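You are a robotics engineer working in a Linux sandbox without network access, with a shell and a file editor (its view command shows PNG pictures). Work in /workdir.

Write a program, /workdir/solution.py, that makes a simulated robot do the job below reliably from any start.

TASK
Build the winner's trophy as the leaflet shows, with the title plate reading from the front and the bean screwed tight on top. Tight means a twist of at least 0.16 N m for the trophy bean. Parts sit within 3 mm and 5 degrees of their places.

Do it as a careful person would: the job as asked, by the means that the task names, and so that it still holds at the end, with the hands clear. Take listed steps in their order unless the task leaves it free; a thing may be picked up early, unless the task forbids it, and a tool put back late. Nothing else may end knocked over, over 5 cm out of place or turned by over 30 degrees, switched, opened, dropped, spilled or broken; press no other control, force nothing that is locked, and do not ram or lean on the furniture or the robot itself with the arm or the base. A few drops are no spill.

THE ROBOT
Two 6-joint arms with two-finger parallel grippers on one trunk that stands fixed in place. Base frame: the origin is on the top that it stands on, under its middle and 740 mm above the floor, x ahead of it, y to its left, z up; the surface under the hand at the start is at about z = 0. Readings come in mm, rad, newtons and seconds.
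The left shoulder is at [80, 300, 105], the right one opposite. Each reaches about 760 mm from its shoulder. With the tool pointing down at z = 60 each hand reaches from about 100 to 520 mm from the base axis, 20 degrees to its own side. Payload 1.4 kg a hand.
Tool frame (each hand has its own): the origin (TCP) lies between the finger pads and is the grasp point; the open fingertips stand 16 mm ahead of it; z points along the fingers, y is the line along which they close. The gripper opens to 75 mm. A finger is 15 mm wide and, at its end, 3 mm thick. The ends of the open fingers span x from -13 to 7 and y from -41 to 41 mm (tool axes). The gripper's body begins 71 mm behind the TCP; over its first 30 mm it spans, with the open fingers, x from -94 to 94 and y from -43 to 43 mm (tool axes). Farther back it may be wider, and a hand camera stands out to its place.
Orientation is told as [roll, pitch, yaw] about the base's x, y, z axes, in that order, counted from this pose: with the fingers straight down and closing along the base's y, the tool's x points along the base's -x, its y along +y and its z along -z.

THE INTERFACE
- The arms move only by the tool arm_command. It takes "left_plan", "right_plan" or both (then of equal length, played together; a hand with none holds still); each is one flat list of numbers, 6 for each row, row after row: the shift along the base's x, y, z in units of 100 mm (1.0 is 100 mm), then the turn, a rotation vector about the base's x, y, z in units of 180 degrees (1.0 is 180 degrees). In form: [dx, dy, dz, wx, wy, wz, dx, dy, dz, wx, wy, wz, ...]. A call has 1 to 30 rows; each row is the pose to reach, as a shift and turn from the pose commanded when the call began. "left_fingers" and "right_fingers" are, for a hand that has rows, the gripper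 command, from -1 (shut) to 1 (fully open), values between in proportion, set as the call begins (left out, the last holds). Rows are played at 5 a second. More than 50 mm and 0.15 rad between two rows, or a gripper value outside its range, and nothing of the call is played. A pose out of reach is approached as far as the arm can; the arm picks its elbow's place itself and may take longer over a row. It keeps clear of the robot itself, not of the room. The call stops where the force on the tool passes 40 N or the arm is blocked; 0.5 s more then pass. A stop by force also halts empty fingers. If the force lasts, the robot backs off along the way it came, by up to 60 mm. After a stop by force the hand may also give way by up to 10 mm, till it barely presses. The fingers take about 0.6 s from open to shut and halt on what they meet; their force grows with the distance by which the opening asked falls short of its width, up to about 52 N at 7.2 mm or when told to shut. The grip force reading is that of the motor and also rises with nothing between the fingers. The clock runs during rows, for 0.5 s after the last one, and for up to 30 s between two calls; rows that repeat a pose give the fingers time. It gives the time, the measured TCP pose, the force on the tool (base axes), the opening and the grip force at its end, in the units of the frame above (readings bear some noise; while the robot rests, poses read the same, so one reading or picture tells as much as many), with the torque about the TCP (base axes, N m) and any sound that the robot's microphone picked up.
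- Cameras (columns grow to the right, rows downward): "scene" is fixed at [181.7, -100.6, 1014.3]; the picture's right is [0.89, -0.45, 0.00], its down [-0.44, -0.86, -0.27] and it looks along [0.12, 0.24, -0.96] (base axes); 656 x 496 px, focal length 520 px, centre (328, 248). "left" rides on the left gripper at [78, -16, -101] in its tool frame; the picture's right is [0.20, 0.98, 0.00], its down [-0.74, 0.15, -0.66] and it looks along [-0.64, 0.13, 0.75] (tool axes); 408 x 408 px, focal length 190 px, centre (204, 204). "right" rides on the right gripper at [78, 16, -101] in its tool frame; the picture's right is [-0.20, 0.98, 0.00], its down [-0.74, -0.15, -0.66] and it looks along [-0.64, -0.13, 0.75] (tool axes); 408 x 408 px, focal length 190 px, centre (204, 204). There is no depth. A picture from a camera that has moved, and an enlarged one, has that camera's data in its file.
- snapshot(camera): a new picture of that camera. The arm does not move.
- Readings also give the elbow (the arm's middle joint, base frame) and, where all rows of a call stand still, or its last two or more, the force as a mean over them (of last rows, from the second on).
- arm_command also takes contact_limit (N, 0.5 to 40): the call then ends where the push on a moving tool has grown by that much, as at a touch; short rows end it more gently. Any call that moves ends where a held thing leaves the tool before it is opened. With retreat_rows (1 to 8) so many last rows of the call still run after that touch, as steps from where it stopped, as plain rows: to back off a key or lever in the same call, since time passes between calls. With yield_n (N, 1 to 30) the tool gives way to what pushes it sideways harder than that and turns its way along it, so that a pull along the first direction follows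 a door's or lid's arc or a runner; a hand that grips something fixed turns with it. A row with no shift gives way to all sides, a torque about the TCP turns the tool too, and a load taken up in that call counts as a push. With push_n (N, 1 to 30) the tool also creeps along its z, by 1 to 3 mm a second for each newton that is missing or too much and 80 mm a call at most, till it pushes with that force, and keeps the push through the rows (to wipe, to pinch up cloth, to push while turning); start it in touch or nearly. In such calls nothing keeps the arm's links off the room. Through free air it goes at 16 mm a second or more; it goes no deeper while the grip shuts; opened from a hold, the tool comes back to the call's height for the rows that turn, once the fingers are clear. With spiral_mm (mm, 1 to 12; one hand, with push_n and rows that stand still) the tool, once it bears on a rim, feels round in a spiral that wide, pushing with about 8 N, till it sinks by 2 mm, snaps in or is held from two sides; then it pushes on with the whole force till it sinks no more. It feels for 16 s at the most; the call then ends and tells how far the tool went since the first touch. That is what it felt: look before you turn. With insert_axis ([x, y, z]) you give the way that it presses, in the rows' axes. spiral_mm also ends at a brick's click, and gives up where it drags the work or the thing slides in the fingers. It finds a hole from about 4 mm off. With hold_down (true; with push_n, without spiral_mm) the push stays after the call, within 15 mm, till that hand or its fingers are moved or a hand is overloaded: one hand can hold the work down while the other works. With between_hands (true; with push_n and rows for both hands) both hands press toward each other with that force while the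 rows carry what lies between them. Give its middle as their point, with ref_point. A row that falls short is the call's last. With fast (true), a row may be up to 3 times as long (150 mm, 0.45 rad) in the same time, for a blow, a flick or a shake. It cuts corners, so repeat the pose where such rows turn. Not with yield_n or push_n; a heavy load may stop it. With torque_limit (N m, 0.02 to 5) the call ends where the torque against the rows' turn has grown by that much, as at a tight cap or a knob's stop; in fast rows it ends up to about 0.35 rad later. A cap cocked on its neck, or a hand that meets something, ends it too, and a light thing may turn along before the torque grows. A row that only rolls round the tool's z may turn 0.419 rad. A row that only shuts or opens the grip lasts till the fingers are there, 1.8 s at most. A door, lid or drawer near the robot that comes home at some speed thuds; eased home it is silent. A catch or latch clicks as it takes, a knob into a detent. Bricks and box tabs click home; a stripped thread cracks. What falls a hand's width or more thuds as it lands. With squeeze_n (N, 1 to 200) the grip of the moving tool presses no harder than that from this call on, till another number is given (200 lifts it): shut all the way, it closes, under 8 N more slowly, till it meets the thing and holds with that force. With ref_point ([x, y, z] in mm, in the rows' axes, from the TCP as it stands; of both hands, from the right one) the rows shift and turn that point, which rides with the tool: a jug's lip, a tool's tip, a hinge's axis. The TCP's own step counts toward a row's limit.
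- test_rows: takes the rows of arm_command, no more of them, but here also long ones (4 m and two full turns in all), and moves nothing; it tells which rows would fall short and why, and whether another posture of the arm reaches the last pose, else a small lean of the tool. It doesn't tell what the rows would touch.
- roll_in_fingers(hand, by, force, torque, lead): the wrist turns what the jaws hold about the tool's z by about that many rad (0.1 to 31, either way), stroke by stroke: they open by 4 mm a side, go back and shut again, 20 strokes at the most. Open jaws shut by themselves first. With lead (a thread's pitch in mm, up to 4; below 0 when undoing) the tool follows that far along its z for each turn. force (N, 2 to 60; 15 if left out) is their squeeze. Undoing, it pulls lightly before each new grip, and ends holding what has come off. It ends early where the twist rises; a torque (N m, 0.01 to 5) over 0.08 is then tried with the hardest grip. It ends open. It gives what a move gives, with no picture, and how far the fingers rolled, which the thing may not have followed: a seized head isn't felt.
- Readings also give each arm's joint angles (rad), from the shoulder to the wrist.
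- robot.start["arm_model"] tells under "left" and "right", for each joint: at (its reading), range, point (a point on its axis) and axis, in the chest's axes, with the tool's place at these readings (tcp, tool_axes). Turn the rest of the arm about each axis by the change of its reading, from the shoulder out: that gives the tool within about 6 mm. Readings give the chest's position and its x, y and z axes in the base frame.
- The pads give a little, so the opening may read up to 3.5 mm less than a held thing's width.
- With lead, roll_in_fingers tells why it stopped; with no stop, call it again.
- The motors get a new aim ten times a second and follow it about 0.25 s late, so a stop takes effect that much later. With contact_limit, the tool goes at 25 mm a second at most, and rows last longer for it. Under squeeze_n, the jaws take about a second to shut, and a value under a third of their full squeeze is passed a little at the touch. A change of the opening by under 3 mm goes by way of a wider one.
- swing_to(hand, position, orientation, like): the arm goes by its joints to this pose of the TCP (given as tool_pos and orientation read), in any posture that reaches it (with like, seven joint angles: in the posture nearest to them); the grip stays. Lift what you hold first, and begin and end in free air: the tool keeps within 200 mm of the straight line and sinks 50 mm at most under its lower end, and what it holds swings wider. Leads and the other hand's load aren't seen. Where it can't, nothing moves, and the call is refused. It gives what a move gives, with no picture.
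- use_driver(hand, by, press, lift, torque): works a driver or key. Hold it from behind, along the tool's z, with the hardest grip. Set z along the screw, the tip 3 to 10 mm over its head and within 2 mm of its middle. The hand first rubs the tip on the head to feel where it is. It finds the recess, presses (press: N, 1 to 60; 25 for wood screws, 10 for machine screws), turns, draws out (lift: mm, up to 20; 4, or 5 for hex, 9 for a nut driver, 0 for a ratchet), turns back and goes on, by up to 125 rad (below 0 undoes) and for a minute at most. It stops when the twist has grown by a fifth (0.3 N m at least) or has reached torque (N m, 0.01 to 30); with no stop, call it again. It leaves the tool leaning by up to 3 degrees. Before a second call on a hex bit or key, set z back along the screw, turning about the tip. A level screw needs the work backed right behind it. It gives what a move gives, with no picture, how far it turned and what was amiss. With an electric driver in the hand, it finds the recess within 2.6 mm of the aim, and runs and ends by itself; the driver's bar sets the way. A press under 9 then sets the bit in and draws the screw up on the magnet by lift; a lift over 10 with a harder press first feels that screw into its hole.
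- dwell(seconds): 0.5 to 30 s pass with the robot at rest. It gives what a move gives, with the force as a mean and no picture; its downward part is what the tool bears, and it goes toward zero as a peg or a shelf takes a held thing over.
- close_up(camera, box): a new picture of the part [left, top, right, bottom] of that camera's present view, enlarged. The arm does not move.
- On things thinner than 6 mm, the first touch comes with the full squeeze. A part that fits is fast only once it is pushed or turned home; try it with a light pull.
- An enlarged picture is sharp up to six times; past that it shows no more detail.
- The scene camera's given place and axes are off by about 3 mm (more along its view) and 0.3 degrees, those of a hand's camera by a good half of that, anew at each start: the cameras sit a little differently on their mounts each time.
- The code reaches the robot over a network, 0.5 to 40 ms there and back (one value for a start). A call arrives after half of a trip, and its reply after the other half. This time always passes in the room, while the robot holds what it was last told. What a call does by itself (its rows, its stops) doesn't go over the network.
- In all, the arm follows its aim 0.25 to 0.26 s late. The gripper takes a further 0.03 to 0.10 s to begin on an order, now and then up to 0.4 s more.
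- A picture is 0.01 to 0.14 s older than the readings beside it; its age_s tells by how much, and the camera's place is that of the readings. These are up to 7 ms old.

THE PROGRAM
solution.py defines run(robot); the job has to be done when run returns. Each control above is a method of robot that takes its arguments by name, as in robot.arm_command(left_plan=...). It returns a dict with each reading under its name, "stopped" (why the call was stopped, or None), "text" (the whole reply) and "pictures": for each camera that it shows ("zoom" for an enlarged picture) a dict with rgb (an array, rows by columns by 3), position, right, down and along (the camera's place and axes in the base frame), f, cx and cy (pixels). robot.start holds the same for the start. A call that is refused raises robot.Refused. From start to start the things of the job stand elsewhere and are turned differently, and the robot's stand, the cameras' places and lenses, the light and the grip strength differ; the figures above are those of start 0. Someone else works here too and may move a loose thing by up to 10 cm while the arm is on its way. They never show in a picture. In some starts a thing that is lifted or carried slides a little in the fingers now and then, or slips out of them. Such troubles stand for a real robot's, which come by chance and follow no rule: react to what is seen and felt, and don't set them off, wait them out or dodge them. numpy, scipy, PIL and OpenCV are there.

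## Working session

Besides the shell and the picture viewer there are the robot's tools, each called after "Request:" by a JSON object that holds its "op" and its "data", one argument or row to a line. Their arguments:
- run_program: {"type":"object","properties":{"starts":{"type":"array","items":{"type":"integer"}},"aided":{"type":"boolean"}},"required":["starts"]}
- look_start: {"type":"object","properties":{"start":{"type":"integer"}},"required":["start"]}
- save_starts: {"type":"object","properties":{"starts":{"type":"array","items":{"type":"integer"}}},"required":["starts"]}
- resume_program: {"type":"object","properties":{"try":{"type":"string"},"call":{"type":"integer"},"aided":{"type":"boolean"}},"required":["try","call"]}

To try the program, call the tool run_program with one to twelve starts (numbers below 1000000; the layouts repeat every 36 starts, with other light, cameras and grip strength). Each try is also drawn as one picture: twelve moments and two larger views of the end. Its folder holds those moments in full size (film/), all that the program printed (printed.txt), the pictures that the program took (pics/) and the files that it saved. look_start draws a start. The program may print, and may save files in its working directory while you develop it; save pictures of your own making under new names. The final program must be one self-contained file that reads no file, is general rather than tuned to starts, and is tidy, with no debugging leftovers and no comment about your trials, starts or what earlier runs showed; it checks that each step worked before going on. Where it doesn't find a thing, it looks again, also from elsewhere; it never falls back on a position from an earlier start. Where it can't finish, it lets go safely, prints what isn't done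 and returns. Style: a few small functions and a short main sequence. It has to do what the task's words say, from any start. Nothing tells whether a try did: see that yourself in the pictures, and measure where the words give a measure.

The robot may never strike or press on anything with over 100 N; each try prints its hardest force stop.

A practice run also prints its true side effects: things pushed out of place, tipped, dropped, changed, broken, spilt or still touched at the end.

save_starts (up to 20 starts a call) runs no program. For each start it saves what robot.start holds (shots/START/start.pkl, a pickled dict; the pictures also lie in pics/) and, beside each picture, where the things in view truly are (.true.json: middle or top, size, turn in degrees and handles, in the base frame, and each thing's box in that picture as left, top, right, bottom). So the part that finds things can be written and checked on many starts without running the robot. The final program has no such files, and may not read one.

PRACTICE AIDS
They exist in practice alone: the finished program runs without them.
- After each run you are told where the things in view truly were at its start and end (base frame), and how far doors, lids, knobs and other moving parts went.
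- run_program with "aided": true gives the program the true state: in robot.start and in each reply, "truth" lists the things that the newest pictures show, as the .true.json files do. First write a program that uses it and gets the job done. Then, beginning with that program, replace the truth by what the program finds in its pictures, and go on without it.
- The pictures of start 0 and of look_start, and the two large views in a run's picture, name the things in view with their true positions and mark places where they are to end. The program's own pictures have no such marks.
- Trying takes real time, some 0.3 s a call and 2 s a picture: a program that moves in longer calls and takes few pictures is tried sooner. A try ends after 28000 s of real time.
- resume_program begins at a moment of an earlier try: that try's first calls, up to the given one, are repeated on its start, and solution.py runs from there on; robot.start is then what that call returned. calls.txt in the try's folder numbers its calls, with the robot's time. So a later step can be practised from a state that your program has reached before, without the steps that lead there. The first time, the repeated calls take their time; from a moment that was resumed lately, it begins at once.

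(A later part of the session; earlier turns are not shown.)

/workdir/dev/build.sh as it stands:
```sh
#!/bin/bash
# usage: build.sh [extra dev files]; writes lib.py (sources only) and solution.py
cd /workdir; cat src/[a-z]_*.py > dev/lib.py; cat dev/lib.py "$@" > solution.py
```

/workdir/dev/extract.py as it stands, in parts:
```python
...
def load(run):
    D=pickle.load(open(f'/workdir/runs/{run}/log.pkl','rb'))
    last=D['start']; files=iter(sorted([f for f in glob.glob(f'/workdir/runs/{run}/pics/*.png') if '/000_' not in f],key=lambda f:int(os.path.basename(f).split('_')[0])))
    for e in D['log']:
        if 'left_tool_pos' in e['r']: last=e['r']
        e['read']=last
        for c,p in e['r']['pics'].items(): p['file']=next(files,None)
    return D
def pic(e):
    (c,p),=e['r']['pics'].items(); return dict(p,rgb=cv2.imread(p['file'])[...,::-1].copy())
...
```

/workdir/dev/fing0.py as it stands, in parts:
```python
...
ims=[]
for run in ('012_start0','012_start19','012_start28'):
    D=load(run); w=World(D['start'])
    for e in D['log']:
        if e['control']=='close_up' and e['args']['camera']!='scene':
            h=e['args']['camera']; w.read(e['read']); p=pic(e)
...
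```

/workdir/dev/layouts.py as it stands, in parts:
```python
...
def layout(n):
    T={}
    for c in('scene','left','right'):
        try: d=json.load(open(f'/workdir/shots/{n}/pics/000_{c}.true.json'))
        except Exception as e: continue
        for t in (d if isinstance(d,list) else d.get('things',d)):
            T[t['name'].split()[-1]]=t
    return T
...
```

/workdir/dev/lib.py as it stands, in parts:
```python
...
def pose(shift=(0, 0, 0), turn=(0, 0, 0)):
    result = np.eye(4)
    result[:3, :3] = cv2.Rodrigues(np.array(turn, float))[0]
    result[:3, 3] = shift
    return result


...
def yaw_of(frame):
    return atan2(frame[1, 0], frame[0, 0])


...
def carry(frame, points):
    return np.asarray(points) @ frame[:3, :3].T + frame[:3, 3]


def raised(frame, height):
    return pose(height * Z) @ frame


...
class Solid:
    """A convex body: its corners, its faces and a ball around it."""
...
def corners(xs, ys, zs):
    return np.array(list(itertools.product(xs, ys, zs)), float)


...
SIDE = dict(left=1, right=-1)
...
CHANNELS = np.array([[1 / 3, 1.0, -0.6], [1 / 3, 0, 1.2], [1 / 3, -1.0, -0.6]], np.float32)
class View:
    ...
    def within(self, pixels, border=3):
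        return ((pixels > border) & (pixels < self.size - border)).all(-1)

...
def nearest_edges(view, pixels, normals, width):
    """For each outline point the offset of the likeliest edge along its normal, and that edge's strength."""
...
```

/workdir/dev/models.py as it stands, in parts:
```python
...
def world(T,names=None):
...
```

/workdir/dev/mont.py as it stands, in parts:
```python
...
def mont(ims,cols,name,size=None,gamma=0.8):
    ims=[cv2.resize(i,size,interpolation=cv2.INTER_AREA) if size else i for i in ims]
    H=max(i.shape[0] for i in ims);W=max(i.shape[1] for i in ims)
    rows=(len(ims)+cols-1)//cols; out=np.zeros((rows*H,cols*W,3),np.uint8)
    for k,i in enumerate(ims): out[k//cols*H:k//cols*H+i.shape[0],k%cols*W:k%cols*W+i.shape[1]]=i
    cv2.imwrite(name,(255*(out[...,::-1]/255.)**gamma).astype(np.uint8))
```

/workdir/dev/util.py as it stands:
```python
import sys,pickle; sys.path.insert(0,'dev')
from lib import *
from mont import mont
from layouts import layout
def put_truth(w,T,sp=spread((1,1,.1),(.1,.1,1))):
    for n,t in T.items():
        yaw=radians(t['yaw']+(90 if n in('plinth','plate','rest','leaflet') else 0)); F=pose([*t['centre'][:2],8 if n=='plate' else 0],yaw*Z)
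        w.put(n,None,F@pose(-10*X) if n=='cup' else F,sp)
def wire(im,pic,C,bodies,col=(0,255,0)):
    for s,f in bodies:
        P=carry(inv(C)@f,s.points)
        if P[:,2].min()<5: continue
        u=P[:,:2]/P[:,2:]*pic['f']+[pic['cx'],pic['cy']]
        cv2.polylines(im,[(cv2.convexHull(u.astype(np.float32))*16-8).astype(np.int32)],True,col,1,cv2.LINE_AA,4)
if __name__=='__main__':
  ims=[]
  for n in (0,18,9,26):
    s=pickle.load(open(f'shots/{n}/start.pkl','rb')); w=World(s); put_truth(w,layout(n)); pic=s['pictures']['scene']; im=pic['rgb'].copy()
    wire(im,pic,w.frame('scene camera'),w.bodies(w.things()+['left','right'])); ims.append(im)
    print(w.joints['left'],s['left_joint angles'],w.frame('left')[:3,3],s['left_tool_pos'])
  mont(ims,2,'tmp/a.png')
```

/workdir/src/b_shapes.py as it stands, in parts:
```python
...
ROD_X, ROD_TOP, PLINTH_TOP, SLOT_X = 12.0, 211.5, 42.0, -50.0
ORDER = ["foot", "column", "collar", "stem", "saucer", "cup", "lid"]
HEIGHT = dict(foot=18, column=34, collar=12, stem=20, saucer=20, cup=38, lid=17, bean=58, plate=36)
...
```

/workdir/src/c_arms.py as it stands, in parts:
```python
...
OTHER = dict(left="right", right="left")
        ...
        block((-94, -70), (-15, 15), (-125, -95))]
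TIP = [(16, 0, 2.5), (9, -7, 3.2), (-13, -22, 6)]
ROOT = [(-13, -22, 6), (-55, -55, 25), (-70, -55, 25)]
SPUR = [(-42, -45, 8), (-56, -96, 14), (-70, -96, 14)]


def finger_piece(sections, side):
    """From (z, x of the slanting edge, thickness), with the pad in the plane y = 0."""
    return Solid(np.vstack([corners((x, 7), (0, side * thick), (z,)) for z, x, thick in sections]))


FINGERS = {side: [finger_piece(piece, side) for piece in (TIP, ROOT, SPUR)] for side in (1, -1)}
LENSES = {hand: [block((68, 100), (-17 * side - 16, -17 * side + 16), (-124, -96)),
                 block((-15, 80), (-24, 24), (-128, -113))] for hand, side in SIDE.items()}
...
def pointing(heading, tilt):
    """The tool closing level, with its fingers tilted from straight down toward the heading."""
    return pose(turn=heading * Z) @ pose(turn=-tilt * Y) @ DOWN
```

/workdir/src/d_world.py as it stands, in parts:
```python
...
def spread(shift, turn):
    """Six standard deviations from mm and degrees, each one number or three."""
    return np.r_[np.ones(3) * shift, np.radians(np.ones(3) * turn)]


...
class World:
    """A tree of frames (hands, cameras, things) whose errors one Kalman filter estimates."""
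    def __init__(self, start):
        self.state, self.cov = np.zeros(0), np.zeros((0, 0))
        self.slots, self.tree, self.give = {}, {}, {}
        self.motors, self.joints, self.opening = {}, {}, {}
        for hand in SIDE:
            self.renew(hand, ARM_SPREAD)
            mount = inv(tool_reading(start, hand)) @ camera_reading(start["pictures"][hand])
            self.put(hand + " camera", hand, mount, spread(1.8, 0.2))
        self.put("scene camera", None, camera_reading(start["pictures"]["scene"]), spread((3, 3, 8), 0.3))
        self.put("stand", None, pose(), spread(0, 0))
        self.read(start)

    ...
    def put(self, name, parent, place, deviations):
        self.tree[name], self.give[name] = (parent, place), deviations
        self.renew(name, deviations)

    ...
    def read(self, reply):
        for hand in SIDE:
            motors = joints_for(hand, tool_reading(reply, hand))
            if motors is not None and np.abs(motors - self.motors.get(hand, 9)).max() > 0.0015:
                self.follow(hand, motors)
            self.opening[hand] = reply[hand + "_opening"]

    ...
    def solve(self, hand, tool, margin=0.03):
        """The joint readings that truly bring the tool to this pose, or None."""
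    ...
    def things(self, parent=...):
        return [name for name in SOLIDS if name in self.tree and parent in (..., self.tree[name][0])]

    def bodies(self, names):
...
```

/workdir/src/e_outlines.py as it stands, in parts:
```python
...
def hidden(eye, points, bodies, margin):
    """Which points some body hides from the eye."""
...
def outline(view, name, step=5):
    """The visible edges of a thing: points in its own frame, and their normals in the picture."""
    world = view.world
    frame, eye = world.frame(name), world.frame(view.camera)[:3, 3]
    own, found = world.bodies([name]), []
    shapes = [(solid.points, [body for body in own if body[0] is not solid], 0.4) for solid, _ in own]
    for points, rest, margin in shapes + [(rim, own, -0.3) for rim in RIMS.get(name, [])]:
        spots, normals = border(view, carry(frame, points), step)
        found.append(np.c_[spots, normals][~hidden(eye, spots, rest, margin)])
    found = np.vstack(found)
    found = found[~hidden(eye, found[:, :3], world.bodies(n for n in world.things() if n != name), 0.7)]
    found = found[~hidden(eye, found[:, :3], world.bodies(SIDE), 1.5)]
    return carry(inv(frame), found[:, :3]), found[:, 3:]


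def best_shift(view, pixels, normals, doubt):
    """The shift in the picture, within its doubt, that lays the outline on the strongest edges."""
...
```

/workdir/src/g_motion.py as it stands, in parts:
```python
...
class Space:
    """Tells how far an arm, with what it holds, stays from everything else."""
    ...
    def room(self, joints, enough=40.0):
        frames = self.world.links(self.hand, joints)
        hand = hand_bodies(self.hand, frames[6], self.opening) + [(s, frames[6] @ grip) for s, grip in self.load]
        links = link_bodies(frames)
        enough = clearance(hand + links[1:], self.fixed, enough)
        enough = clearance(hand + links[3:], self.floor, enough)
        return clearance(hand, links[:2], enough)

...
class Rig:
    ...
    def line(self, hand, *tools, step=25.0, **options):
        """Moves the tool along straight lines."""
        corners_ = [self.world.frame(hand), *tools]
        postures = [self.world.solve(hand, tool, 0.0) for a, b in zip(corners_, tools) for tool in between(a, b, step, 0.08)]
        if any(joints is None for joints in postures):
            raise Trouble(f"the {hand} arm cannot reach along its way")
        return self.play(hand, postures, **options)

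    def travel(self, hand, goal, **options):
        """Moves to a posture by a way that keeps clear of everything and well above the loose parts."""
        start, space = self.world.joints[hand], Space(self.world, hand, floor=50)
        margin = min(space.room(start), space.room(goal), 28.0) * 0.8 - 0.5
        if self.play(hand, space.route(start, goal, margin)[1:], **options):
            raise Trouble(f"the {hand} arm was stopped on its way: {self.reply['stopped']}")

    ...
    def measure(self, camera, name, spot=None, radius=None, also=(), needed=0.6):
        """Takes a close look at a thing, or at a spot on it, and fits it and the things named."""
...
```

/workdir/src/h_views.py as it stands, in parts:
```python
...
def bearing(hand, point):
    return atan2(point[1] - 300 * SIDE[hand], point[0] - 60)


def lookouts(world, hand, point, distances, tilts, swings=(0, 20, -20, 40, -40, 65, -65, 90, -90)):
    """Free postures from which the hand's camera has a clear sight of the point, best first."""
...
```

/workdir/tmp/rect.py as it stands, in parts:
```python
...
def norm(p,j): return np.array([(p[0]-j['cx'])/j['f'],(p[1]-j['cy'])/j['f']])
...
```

View /workdir/tmp/a.png

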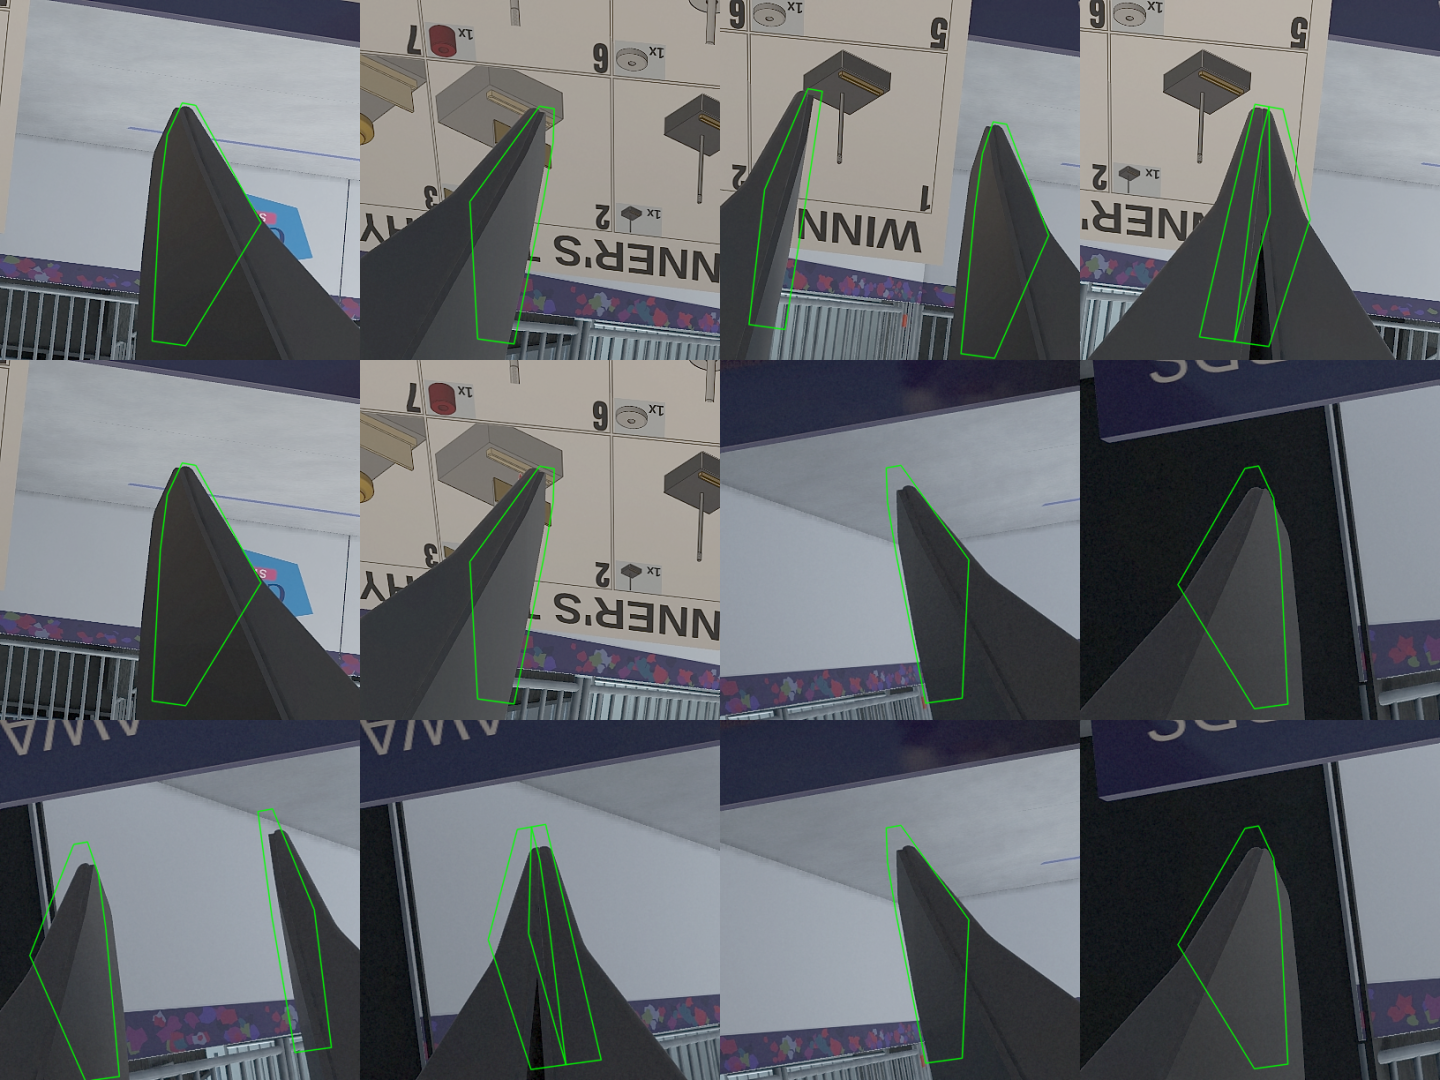

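```bash
cd /workdir; cat > dev/fing1.py <<'E'
import sys; sys.path.insert(0,'dev')
from extract import *
data=[]
for run in ('012_start0','012_start19','012_start28'):
    D=load(run); w=World(D['start'])
    for e in D['log']:
        if e['control']=='close_up' and e['args']['camera']!='scene':
            h=e['args']['camera']; w.read(e['read']); p=pic(e); C=w.tree[h+' camera'][1]
            pts=np.array([[0,s*w.opening[h]/2,12] for s in(1,-1)]); L=carry(inv(C),pts); u=L[:,:2]/L[:,2:]*p['f']+[p['cx'],p['cy']]
            if ((u>100)&(u<308)).all(1).any() and p['f']>800: data.append((run+h,C,w.opening[h],p))
for n in range(36):
    s=pickle.load(open(f'shots/{n}/start.pkl','rb')); w=World(s)
    for h in SIDE: data.append((str(n)+h,w.tree[h+' camera'][1],w.opening[h],s['pictures'][h]))
class V(View):
    def __init__(s,C,p):
        s.C=C; s.rgb=p['rgb']; s.focal=p['f']; s.centre=np.array([p['cx'],p['cy']]); s.size=np.array(s.rgb.shape[1::-1]); s.colour=s.rgb.astype(np.float32)@CHANNELS
    def project(s,points):
        L=carry(inv(s.C),points); return L[...,:2]/L[...,2:]*s.focal+s.centre,L[...,2]
views=[V(C,p) for _,C,_,p in data]; keys=sorted({d[0] for d in data}); mount={k:np.zeros(6) for k in keys}
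# shape: y0, tip z, then for 4 sections xfront, thick ; z of 2nd
P=np.array([0., 16, 2,6.5,2, 11,-6,7,2.6, -12,-18,7,5.5])
def pts(P,side):
    secs=[P[1:5],P[5:9],P[9:13]]
    return np.vstack([corners((xf,xb),(side*P[0],side*t),(z,)) for z,xf,xb,t in secs])
def samples(v,op,P):
    out=[]
    for side in (1,-1):
        Q=pts(P,side)+side*op/2*Y; px,dep=v.project(Q); a=cv2.convexHull(px.astype(np.float32),returnPoints=False).ravel(); b=np.roll(a,-1)
        for i,j in zip(a,b):
            if i>=8 and j>=8: continue
            d=px[j]-px[i]; L=norm(d); n=d[::-1]*(1,-1)/L; k=max(1,int(L/(6 if v.focal>500 else 2)))
            for t in (np.arange(k)+.5)/k:
                q=Q[i]*(1-t)+Q[j]*t
                if q[2]<-7 or not v.within(v.project(q)[0]): continue
                if op<5 and (i//2%2==0 and False): continue
                if op<5 and abs(q[1])<abs(P[0])+.5 and q[2]<15: continue
                out.append((side,i,j,t,*n))
    return np.array(out)
def where(v,C,m,op,P,S):
    Q={s:pts(P,s)+s*op/2*Y for s in(1,-1)}
    q=np.array([Q[int(s)][int(i)]*(1-t)+Q[int(s)][int(j)]*t for s,i,j,t,_,_ in S]); v.C=C@pose(m[:3],m[3:]); return v.project(q)[0]
pm=spread(1.8,.2); PS=np.array([1,.1,3,1,2,3,3,.1,2,.1,5,.1,2]); P0=P.copy()
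for it,wd in enumerate([3,2,1.5,1,.7,.5,.4,.3,.3,.25,.25]):
    N=len(P)+6*len(keys); A=np.diag(np.r_[1/PS**2,np.tile(1/pm**2,len(keys))]); b=A@np.r_[P0-P,-np.concatenate([mount[k] for k in keys])]; res=[]
    for v,(k,C,op,p) in zip(views,data):
        m=mount[k]; v.C=C@pose(m[:3],m[3:]); S=samples(v,op,P); u=where(v,C,m,op,P,S); n=S[:,4:]; ppm=v.focal/140; W=max(wd*ppm,1.2)
        off,st=nearest_edges(v,u,n,W); wt=st/(1+(off/W/.8)**2)**2/(.4*W)**2*min(1,20/len(S))
        J=np.zeros((len(S),len(P)+6))
        for i in range(len(P)):
            if it>1: d=P.copy(); d[i]+=.01; J[:,i]=((where(v,C,m,op,d,S)-u)*n).sum(1)/.01
        for i in range(6):
            d=m.copy(); d[i]+=1e-4; J[:,len(P)+i]=((where(v,C,d,op,P,S)-u)*n).sum(1)/1e-4
        ix=np.r_[np.arange(len(P)),len(P)+6*keys.index(k)+np.arange(6)]
        A[np.ix_(ix,ix)]+=J.T@(J*wt[:,None]); b[ix]+=J.T@(wt*off); res.append(np.median(abs(off))/ppm)
    x=np.linalg.solve(A,b); P+=x[:len(P)]
    for i,k in enumerate(keys): mount[k]+=x[len(P)+6*i:][:6]
    print(it,P,np.median(res[:36]),np.median(res[36:]))
M=np.array([mount[k] for k in keys]); print(M.mean(0),M.std(0),abs(M).max(0)); print({k:mount[k][:3] for k in keys if '_' in k})
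ims=[]
for v,(k,C,op,p) in list(zip(views,data))[:36]:
    m=mount[k]; v.C=C@pose(m[:3],m[3:]); S=samples(v,op,P); im=(255*(p['rgb']/255.)**.6).astype(np.uint8)
    for q in where(v,C,m,op,P,S): cv2.circle(im,(int(q[0]*16-8),int(q[1]*16-8)),16,(0,255,0),-1,cv2.LINE_AA,4)
    ims.append(im[70:320,80:330])
mont([ims[i] for i in(0,1,2,3,6,7,8,9,12,13,24,25)],4,'tmp/a.png',size=(330,330),gamma=1)
E
python dev/fing1.py
```

```text
0 [  0.   16.    2.    6.5   2.   11.   -6.    7.    2.6 -12.  -18.    7.    5.5] 1.187479465210011 1.021841561487331
1 [  0.   16.    2.    6.5   2.   11.   -6.    7.    2.6 -12.  -18.    7.    5.5] 0.6852424394259203 0.6167598204732262
2 [ -0.07  15.85   3.05   6.11   1.68  14.24  -5.68   6.96   2.31 -12.   -25.66   7.05   6.5 ] 0.5678722162285614 0.5484301919882008
3 [ -0.1   15.78   4.73   5.68  -0.89  14.43  -5.57   6.97   2.07 -12.   -27.21   7.08   6.7 ] 0.17708321606332655 0.13189266874986888
4 [ -0.32  15.87   6.27   4.79  -0.28  12.97  -5.6    7.01   2.02 -11.99 -26.06   7.08   6.54] 0.1142156853230801 0.0933507918779058
5 [ -0.24  15.86   5.53   7.71   0.34  13.25  -5.79   6.95   2.03 -12.   -26.63   7.12   6.51] 0.07767562825894754 0.07177579643168591
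6 [ -0.15  15.9   10.17   7.25  -0.03  13.76  -5.57   6.97   1.92 -12.   -26.88   7.09   6.52] 0.079306421260713 0.0819714684518962
7 [ -0.    15.91   9.57   9.98   0.23  13.96  -5.78   7.03   1.72 -11.97 -27.33   6.96   6.57] 0.11267262680265334 0.13186094944751428
8 [  0.05  15.98  16.27   9.35   0.43  13.9   -5.77   7.     1.63 -11.98 -27.28   6.95   6.56] 0.10004648516833123 0.1331934353598031
9 [  0.14  15.94  16.25   9.02   0.47  14.14  -6.07   7.     2.6  -11.98 -27.92   6.94   6.43] 0.1031901912863957 0.20512764477692183
10 [  0.19  15.9   16.22   9.01   0.54  14.33  -6.19   7.     2.25 -11.97 -28.13   6.92   6.29] 0.09149709857285816 0.20892345209968605
[-0.12 -0.28  0.08  0.   -0.    0.  ] [1.03 0.76 1.7  0.   0.   0.  ] [2.69 1.94 4.54 0.   0.   0.  ]
{'012_start0left': array([ 1.08,  1.63, -0.27]), '012_start0right': array([-1.2 , -1.35,  0.07]), '012_start19left': array([-0.61,  1.07, -0.55]), '012_start19right': array([ 1.78,  0.19, -1.32]), '012_start28left': array([-0.42,  1.22, -0.54]), '012_start28right': array([-0.78, -0.44, -2.56])}
```

View /workdir/tmp/a.png

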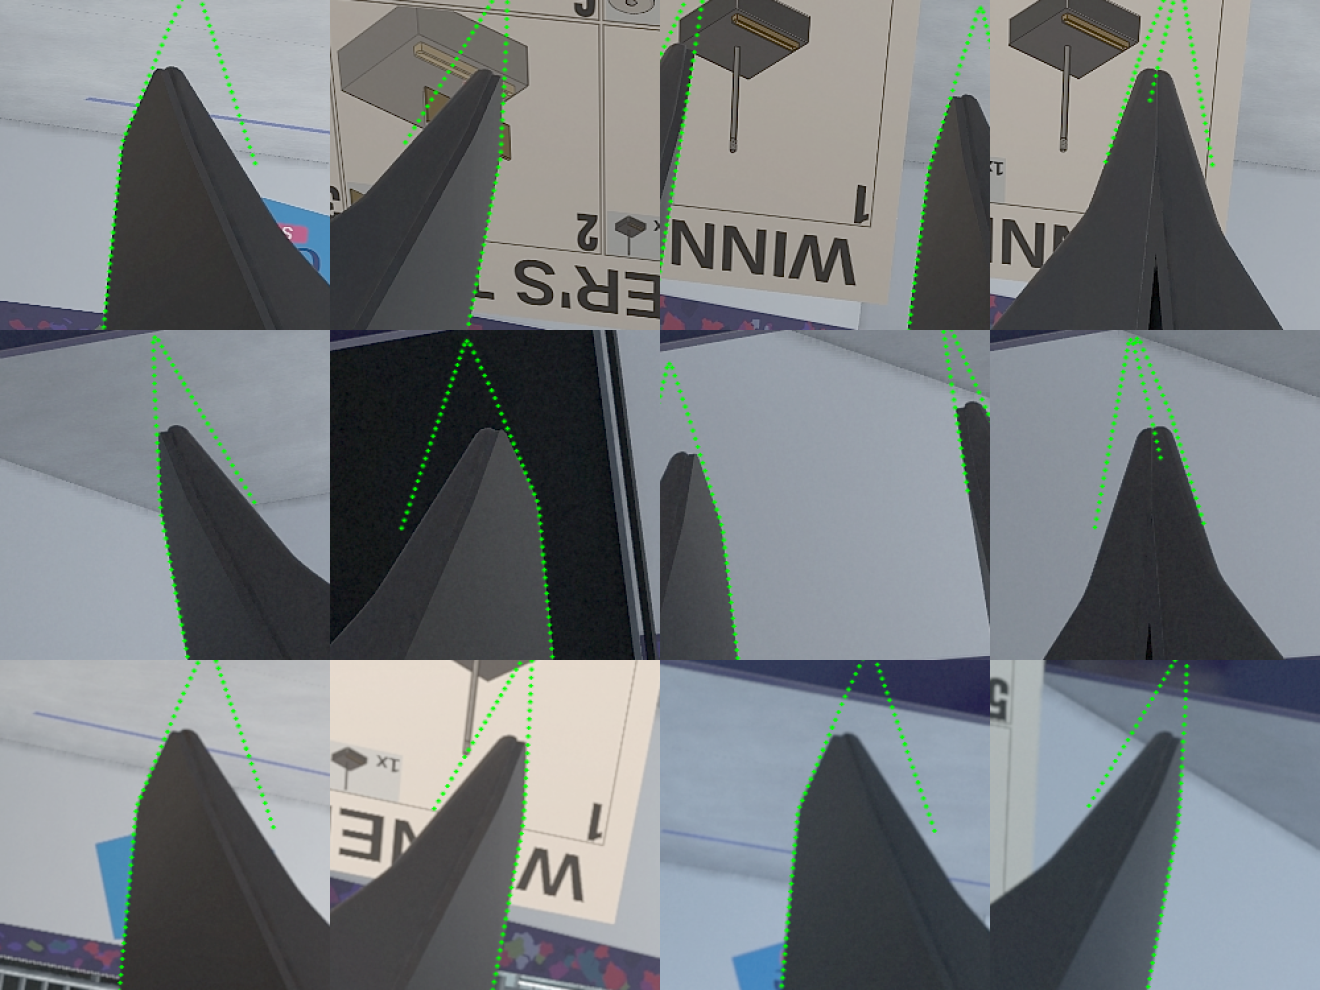

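```bash
cd /workdir; python - <<'E'
s=open('dev/fing1.py').read()
s=s.replace("P=np.array([0., 16, 2,6.5,2, 11,-6,7,2.6, -12,-18,7,5.5])","P=np.array([0., 16,-5.5,6,1.5, 15,-6.3,6.3,2.2, -12,-26,7,5.5])")
s=s.replace("PS=np.array([1,.1,3,1,2,3,3,.1,2,.1,5,.1,2])","PS=np.array([.3,.3,1,1,.5, .1,1,1,.5, .01,3,1,1])")
s=s.replace("[3,2,1.5,1,.7,.5,.4,.3,.3,.25,.25]","[2.5,2,1.5,1,.7,.5,.4,.3,.3,.25,.25]").replace("if it>1:","if it>2:")
s=s.replace("(6 if v.focal>500 else 2)","(4 if v.focal>500 else 1.5)").replace("q[2]<-7","q[2]<-4")
open('dev/fing1.py','w').write(s)
E
python dev/fing1.py
```

```text
0 [  0.   16.   -5.5   6.    1.5  15.   -6.3   6.3   2.2 -12.  -26.    7.    5.5] 1.1468451203072663 0.8899232462397
1 [  0.   16.   -5.5   6.    1.5  15.   -6.3   6.3   2.2 -12.  -26.    7.    5.5] 0.43468747728456647 0.26115529147171057
2 [  0.   16.   -5.5   6.    1.5  15.   -6.3   6.3   2.2 -12.  -26.    7.    5.5] 0.30098845501426896 0.2168133113488237
3 [ -0.06  15.    -4.3    6.04   1.14  14.97  -4.99   6.49   2.26 -12.   -27.87   7.51   6.25] 0.2629648597907037 0.20802748954991446
4 [ -0.1   15.34  -5.43   5.7    1.5   14.81  -5.22   6.62   2.3  -12.   -28.25   7.83   6.28] 0.09669323912485356 0.07025802885566365
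5 [ -0.05  15.43  -4.96   4.27   1.5   14.81  -6.3    6.61   2.41 -12.   -28.3    7.86   6.32] 0.06972951969534386 0.08639367266949124
6 [  0.    15.54  -4.09   4.89   1.5   14.81  -5.86   6.45   2.5  -12.   -28.53   7.7    6.37] 0.08567137325151591 0.09354754897735962
7 [  0.05  15.56  -4.13   4.37   1.5   14.84  -5.85   6.37   2.6  -12.   -28.63   7.64   6.39] 0.05534723691452886 0.07070455623568421
8 [  0.08  15.57  -4.17   4.44   1.5   14.86  -5.9    6.3    2.65 -12.   -28.72   7.5    6.49] 0.04928222424152527 0.06859087121452197
9 [  0.1   15.59  -4.19   4.47   1.5   14.86  -5.95   6.29   2.67 -12.   -28.82   7.18   6.76] 0.0466113768158943 0.06697353063943097
10 [  0.12  15.6   -4.23   4.49   1.5   14.86  -6.     6.29   2.68 -12.   -28.92   6.7    7.18] 0.04184813009486607 0.06290098709992492
[-0.1  -0.49  0.53  0.   -0.   -0.  ] [1.06 0.95 1.76 0.   0.   0.  ] [2.68 2.57 5.21 0.   0.   0.  ]
{'012_start0left': array([1.3 , 0.74, 0.41]), '012_start0right': array([-1.03, -2.4 ,  0.8 ]), '012_start19left': array([-0.75,  0.19,  0.1 ]), '012_start19right': array([ 2.44, -0.84, -0.55]), '012_start28left': array([-0.53,  0.32,  0.1 ]), '012_start28right': array([-0.32, -1.73, -1.84])}
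```

View /workdir/tmp/a.png

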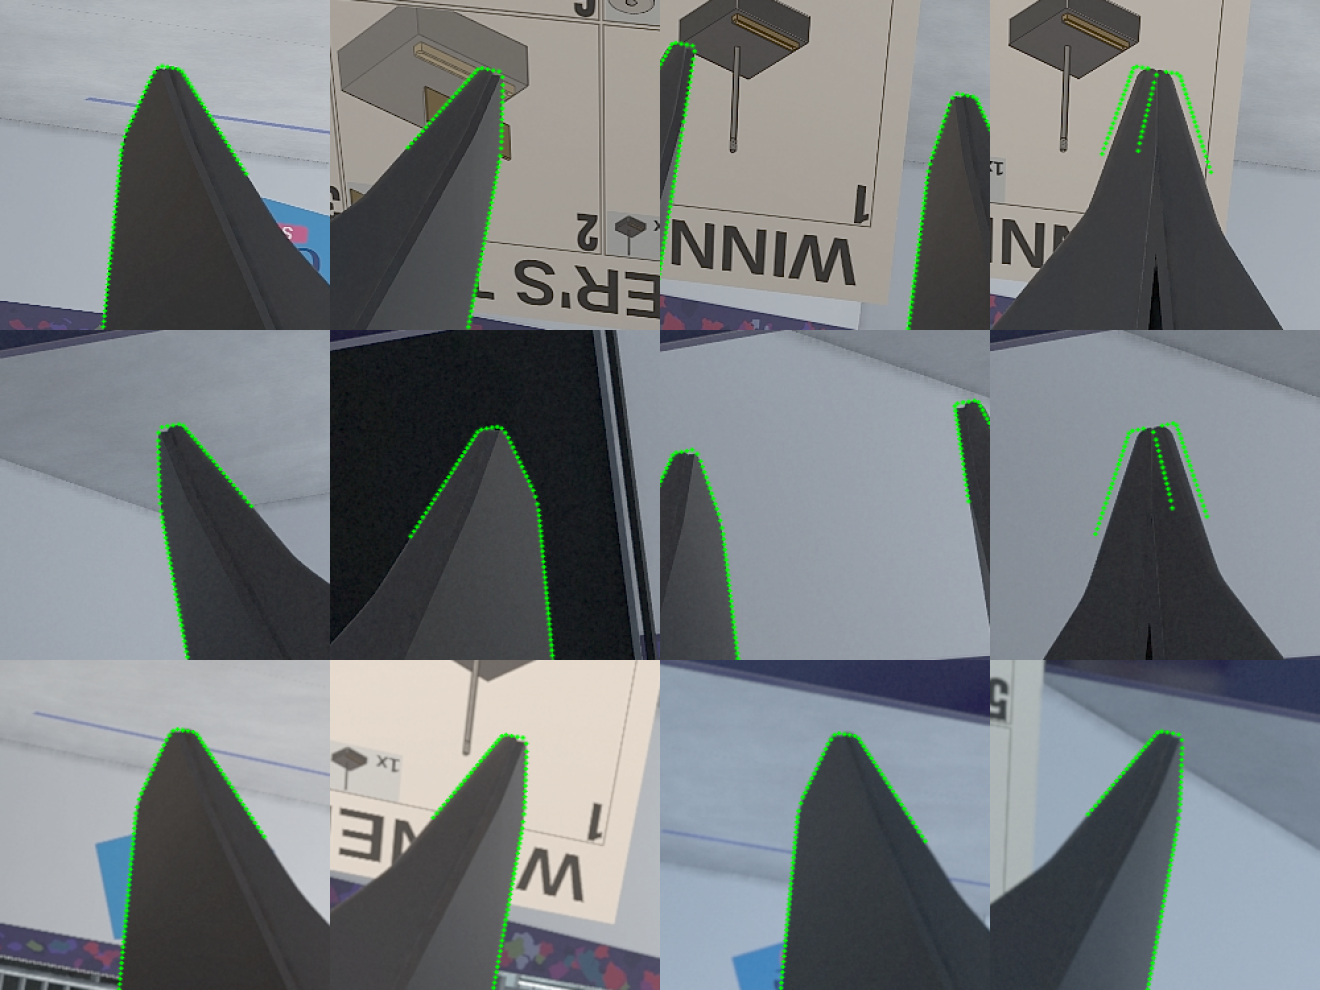

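```bash
cd /workdir; python - <<'E'
import re
s=open('src/c_arms.py').read()
s=s.replace('''TIP = [(16, 0, 2.5), (9, -7, 3.2), (-13, -22, 6)]
ROOT = [(-13, -22, 6), (-55, -55, 25), (-70, -55, 25)]
SPUR = [(-42, -45, 8), (-56, -96, 14), (-70, -96, 14)]
''','''TIP = [(16, -4.5, 4.5, 1.6), (15.2, -6, 6.3, 2.7), (-12, -28.7, 7, 6.9)]
ROOT = [(-12, -28.7, 7, 6.9), (-55, -60, 7, 25), (-70, -60, 7, 25)]
SPUR = [(-42, -50, 7, 8), (-56, -96, 7, 14), (-70, -96, 7, 14)]
CORNER = np.array([6.3, 0, 15.2])  # the lowest point of a tilted finger
''')
s=s.replace('''def finger_piece(sections, side):
    """From (z, x of the slanting edge, thickness), with the pad in the plane y = 0."""
    return Solid(np.vstack([corners((x, 7), (0, side * thick), (z,)) for z, x, thick in sections]))
''','''def finger_piece(sections, side, pad=0.0):
    """From sections of (z, least x, greatest x, thickness)."""
    return Solid(np.vstack([corners(xs, (side * pad, side * (pad + thick)), (z,)) for z, *xs, thick in sections]))
''')
s=s.replace('''LENSES = {''','''SOLIDS["fingertips"] = [finger_piece(TIP, side, 37.6) for side in (1, -1)]
LENSES = {''')
open('src/c_arms.py','w').write(s)
s=open('src/e_outlines.py').read()
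s=s.replace('''    found = np.vstack(found)
    found = found[~hidden(eye, found[:, :3], world.bodies(n for n in world.things() if n != name), 0.7)]
    found = found[~hidden(eye, found[:, :3], world.bodies(SIDE), 1.5)]
''','''    found = np.vstack(found)
    if name == "fingertips":
        found = found[carry(inv(frame), found[:, :3])[:, 2] > -3]
    else:
        found = found[~hidden(eye, found[:, :3], world.bodies(n for n in world.things() if n != name), 0.7)]
        found = found[~hidden(eye, found[:, :3], world.bodies(SIDE), 1.2)]
''')
open('src/e_outlines.py','w').write(s)
s=open('src/d_world.py').read()
s=s.replace("spread(1.8, 0.2))","spread((1.1, 1.1, 1.8), 0.2))")
open('src/d_world.py','w').write(s)
s=open('src/g_motion.py').read()
s=s.replace('''    def travel(self''','''    def settle(self, hand, tool, within=0.4, **options):
        """Moves straight to a pose and takes up what the joints' friction has left over."""
        for _ in range(3):
            stopped = self.line(hand, tool, **options)
            if stopped or norm((self.world.frame(hand) - tool)[:3, 3]) < within:
                return stopped
        return None

    def travel(self''')
open('src/g_motion.py','w').write(s)
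s=open('src/h_views.py').read()
s+='''

def calibrate(rig, hand):
    """Finds how the camera sits on its mount, from the open fingertips."""
    rig.world.put("fingertips", hand, pose(), spread(0.05, 0.05))
    share = rig.measure(hand, "fingertips", (0, 0, 10), 46)
    del rig.world.tree["fingertips"]
    return share
'''
open('src/h_views.py','w').write(s)
E
cat > src/i_plans.py <<'E'
# ---------------------------------------------------------------- planning grips

# The width between the fingers, and how high the fingertips stay above the part's base.
GRIPS = dict(foot=(56, 1.8), column=(34, 6), collar=(42, 1.8), stem=(26, 2.5), saucer=(28, 13.5), cup=(57, 22),
             lid=(24, 9), bean=(32, 22), plate=(3, 22))
SEAT = dict(zip(ORDER + ["bean"], PLINTH_TOP + np.cumsum([0] + [HEIGHT[name] for name in ORDER])))
STEEP = radians(57)  # from this tilt on, the rod passes the palm
SWINGS = np.radians([0, 15, -15, 30, -30, 45, -45, 60, -60, 75, -75, 90, -90, 105, -105, 120, -120])


def rest_posture(hand):
    return np.array([0.3 * SIDE[hand], -0.3, 1.4, 1.0, 0, 0])


def opening_for(name):
    return min(GRIPS[name][0] + 22, 75)


def grip_on(name, heading, tilt):
    """The tool in the part's frame."""
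    return pose(GRIPS[name][1] * Z, heading * Z) @ pose(-2.5 * X) @ pointing(0, tilt) @ pose(-CORNER)


def heading_of(tool):
    return atan2(-tool[0, 1], tool[1, 1])


def tilt_of(tool):
    return atan2(-tool[2, 0], -tool[2, 2])


def on_rod(world, height, yaw=0.0):
    return world.frame("plinth") @ pose((ROD_X, 0, height), yaw * Z)


def least_room(space, tools):
    """The least clearance over these tool poses; below zero if one is out of reach."""
    postures = [space.world.solve(space.hand, tool, 0.05) for tool in tools]
    if any(joints is None for joints in postures):
        return -99.0
    return min(space.room(joints, 20.0) for joints in postures)


def watch_posture(world, hand):
    """Where a hand waits and watches the rod's tip from its own side."""
    tip = on_rod(world, ROD_TOP)[:3, 3]
    return next(lookouts(world, hand, tip, (260, 230, 300), (60, 45, 75, 30)), rest_posture(hand))


def leaned(name, grip, tilt):
    """The grip after the hand has pivoted about its pads to another tilt."""
    pads = pose((GRIPS[name][1] + min(HEIGHT[name] / 2, 5)) * Z, heading_of(grip) * Z)
    return pads @ pose(turn=(tilt_of(grip) - tilt) * Y) @ inv(pads) @ grip


def way_down(world, hand, name, grip, yaw):
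    """Heights and grips that take a part down the rod, as far as the hand has room."""
    space = Space(world, hand, GRIPS[name][0] + 10, ignore=ORDER[:ORDER.index(name) + 1] if name in ORDER else ORDER + [name],
                  load={}, floor=-5)
    way, height = [], ROD_TOP + 15
    while True:
        if height < ROD_TOP - 45 and SEAT[name] + GRIPS[name][1] < ROD_TOP - 80 and tilt_of(grip) < STEEP - 0.01:
            turned = leaned(name, grip, STEEP)
            if least_room(space, [on_rod(world, way[-1][0], yaw) @ turned]) > 8:
                grip = turned
                way.append((way[-1][0], grip))
        if least_room(space, [on_rod(world, max(height, PLINTH_TOP + 7), yaw) @ grip]) < 7:
            return way
        way.append((height, grip))
        if height == SEAT[name]:
            return way
        height = max(height - 14, SEAT[name])


def best_way_down(world, hand, name, grip):
    """The part's turn on the rod with which the hand gets lowest, and that way."""
    rod, best = on_rod(world, 0), (None, [])
    for swing in SWINGS[:9]:
        yaw = bearing(hand, rod[:3, 3]) + swing - heading_of(rod @ grip)
        way = way_down(world, hand, name, grip, yaw)
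        if way and way[-1][0] <= max(ROD_TOP - 35, SEAT[name]) and (not best[1] or way[-1][0] < best[1][-1][0] - 5):
            best = yaw, way
            if way[-1][0] == SEAT[name]:
                break
    return best


def grips_at(world, hand, name, tilt):
    """Grips with which the hand can take the part from where it stands, the roomiest first."""
    frame = world.frame(name)
    space = Space(world, hand, opening_for(name), ignore=[name, OTHER[hand]] + ["rest"] * (name == "plate"), load={})
    headings = bearing(hand, frame[:3, 3]) + SWINGS - yaw_of(frame)
    if name in ("plate", "bean"):
        headings = [pi / 2, -pi / 2] if name == "plate" else [0, pi]
    if name == "cup":
        headings = [heading for heading in headings if abs(np.sin(heading)) < 0.75]
    grips = [grip_on(name, heading, tilt) for heading in headings]
    rooms = [least_room(space, [raised(frame @ grip, height) for height in (0, 70)]) for grip in grips]
    return [(rooms[i], grips[i]) for i in np.argsort(np.negative(rooms), kind="stable") if rooms[i] > 3]
E
cat > dev/plan0.py <<'E'
import sys,time; sys.path.insert(0,'dev')
from util import *
np.set_printoptions(precision=2,suppress=True,linewidth=170)
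for n in range(int(sys.argv[1]),36,2):
    s=pickle.load(open(f'shots/{n}/start.pkl','rb')); w=World(s); put_truth(w,layout(n)); t0=time.time()
    for h in SIDE: w.joints[h]=rest_posture(h)
    W={h:watch_posture(w,h) for h in SIDE}; out=[]
    if 'plate' in w.tree: w.put('plate','plinth',pose((SLOT_X,0,43)),spread(1,1))
    for name in ORDER+['bean']:
        if name not in w.tree: continue
        res=[]
        for h in SIDE:
            w.joints[OTHER[h]]=W[OTHER[h]]; best=''
            for tilt in (35,28,42,22):
                G=grips_at(w,h,name,radians(tilt))
                if not G: continue
                yaw,way=best_way_down(w,h,name,G[0][1])
                if not way: best=best or 'pickonly'; continue
                best='%d/r%.0f/f%.0f'%(tilt,G[0][0],way[-1][0]-SEAT[name]); break
            if best: res.append(h[0].upper()+best)
        out.append(name[:4]+':'+','.join(res)); w.put(name,'plinth',pose((ROD_X,0,SEAT[name]),-pi/2*Z),spread(1,1))
    print(n,[bool(norm(W[h]-rest_posture(h))) for h in SIDE],' '.join(out).replace('/r20','').replace('/f0',''),'%.0fs'%(time.time()-t0),flush=True)
E
dev/build.sh; export OMP_NUM_THREADS=1; (python dev/plan0.py 0 > tmp/p0.txt & python dev/plan0.py 1 > tmp/p1.txt; wait); cat tmp/p0.txt tmp/p1.txt | sort -n
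```

```text
0 [True, True] foot:L35,R35 colu:L35 coll:L35,R35 stem:L35 sauc:L35,R35 cup:L35,R35 lid:L35,R35 bean:R35 3s
1 [True, True] colu:L42,R35 coll:R35 stem:L42,R35 sauc:L42,R35 cup:Lpickonly,R35 lid:R35 bean:R35 2s
2 [True, True] foot:L35,R35 colu:L35,R35 coll:L35,R42 stem:L35,R35/r6 sauc:L35,R35 cup:L35 lid:L42/r13,R35 bean:L42,R35 3s
3 [True, True] foot:R35/f16 colu:L42,R35 coll:R35 stem:L42 sauc:L42,R35/r13 cup:L42,R35 lid:R35 bean:R35 2s
4 [True, True] foot:L35/r11/f16,R35 colu:L35,R35 coll:L35,R35 stem:L35,R35 sauc:R35 cup:L35 lid:L35,R35 bean:R35 3s
5 [True, True] foot:R35 colu:L35,R35 coll:L35,R35/r8 stem:L35,R42 sauc:R35 cup:L35,R35 lid:L35/r15,R35 bean:R35 2s
6 [True, True] foot:L35/f16,Rpickonly colu:L35 coll:L35,Rpickonly stem:L35 sauc:L35,Rpickonly cup:L35 lid:L35,Rpickonly bean:L35,Rpickonly 3s
7 [True, True] foot:L35,R28/r4/f30 colu:L35,R35 coll:R35 stem:L35,R35 sauc:L35,R35 cup:L35,R35 lid:R35 bean:R35 3s
8 [True, True] foot:R35 colu:L35 coll:L35/r12,R35/r8 stem:L35,R35 sauc:L35,R35 cup:L35 lid:L35,R35 2s
9 [True, True] foot:L35,R35/r13 colu:L35,R35 coll:L35,R35 stem:L35 sauc:L35,R35/r18 cup:L35 lid:R35 bean:R35 2s
10 [True, True] foot:L35/r13,R35 colu:L35 coll:L35,R35/r8 stem:L35,R35/r14 sauc:L35,R35 cup:L35,R35 lid:R35/r15 bean:R35 2s
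11 [True, True] foot:R35/f86 colu:Lpickonly,R35/f54 coll:R35/f34 stem:R35/f8 sauc:Lpickonly,R35 cup:Lpickonly,R35 lid:R35 bean:R35 2s
12 [True, True] foot:L35/f30,R35 colu:L35,R35 coll:R35 stem:L35 sauc:L35,R35 cup:L35 lid:R35 bean:R35 2s
13 [True, True] foot:L35,R35 colu:L35 coll:L35 stem:L35,R35 sauc:L42,R35 cup:L35 lid:L35/r14,R35 bean:R35 2s
14 [True, True] foot:L42,R35 colu:L35/r13,R35 coll:L35,R35/r4 stem:L35,R35/r12 sauc:L35,R35 cup:L35,R35 lid: bean:L35,R35 3s
15 [True, True] foot:L35,R35 colu:L35,R35 coll:L42/r9,R35 stem:L35,R35 sauc:R35 cup:L35,R35 lid:R35 bean:R35 2s
16 [True, True] foot:L35/r6,R35 colu:L35,R42 coll:L35,R35 stem:L35 sauc:L35,R35 cup:L35,R35 lid:L42,R35 bean:R35 3s
17 [True, True] foot:R35 colu:L35 coll:L35/r17,R35 stem:L35 sauc:L35,R35 cup:L35,R35 lid:L35 bean:R35 2s
18 [True, True] foot:R35 colu:L35,R35 coll:L35,R35 stem:L35 sauc:L35,R35 cup:L35 lid:L35,R35 bean:R35/r14 2s
19 [True, True] foot:L35,R35 colu:L35,R35 coll:L35/r7,R35 stem:L35,R35 sauc:L35,R35 cup:L28/r4,R35 lid:R35 bean:R35 2s
20 [True, True] foot:R35/f16 colu:L42,R35 coll:R35 stem:L42,R35 sauc:L42,R35 cup:L42,R35 lid:R35 bean:R42/r3 2s
21 [True, True] foot:R35 colu:L35,R35 coll:R35 stem:L35 sauc:L35,R35 cup:L35,R35 lid:L35,R35 bean:R35 2s
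22 [True, True] foot: colu:L35 coll:L35 sauc:L35,R42 cup:L35 lid:L35,Rpickonly bean:R42 1s
23 [True, True] foot:R35/f30 colu:L35,R35/r8 coll:R35 stem:L35 sauc:L35/r16,R35 cup:L35,R35 lid:L35,R35 bean:R35 2s
24 [True, True] foot:R35 colu:L35,R35 coll:L35,R35 stem:L35,R35 sauc:L35/r18,R35 cup:L35,R35 lid:L35,R35 bean:L35,R35 3s
25 [True, True] foot:L35,R35 colu:L35,R35 coll:L35,R35 stem:L35 sauc:L35,R35 cup:L35 lid:R35 bean:R35 2s
26 [True, True] foot:R35/f16 colu:L42,R35 coll:R35 stem:L42,R35 sauc:R35 cup:L42,R35 lid:R35 bean:L42/r9,R35/r14 3s
27 [True, True] foot:R35 colu:L42/r11,R35 coll:L35/r10,R35 stem:L35 sauc:L35/r17,R35 cup:L35,R35 lid:R35 bean: 2s
28 [True, True] foot:R35 colu:L35,R35 coll:R35 stem:L35 sauc:L35,R35 cup:L35,R35 lid:R35 bean:R35 2s
29 [True, True] foot:L35/f16,R42/f30 colu:L35,R42 coll:L35,R42 stem:L35 sauc:L35,R42 cup:L35 lid:L35,R42 bean:R42 3s
30 [True, True] foot:L35/f16,Rpickonly colu:L35 coll:L35/r11 stem:L35 sauc:L35/r16,Rpickonly cup:L35 lid:L35,Rpickonly bean:Rpickonly 2s
31 [True, True] foot:L35,R35 colu:L35 coll:R35 stem:L35/r16,R35/r8 sauc:L42 cup:L35 lid:L35,R35 bean:R35 2s
32 [True, True] foot:R35 colu:L35,R35 coll:L35,R35 stem:L35,R35 sauc:R35 cup:L35 lid:L35,R35 bean:R35 2s
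33 [True, True] foot:R35/r5 colu:L35/r17,R35 coll:L35,R35 stem:L35,R35/r15 sauc:L35,R35 cup:L35,R35 lid:R35 bean: 2s
34 [True, True] foot:R35 colu:L35,R35 coll:L35,R35 stem:L35,R35/r19 sauc:L35,R35 cup:L35 lid:R35 bean:L42/r6,R35 2s
35 [True, True] foot:R35/r8 colu:L35,R35 coll:L35/r19,R35 stem:L35,R35 sauc:L42/r7,R35 cup:L35 lid:R35 bean:R35 2s
```

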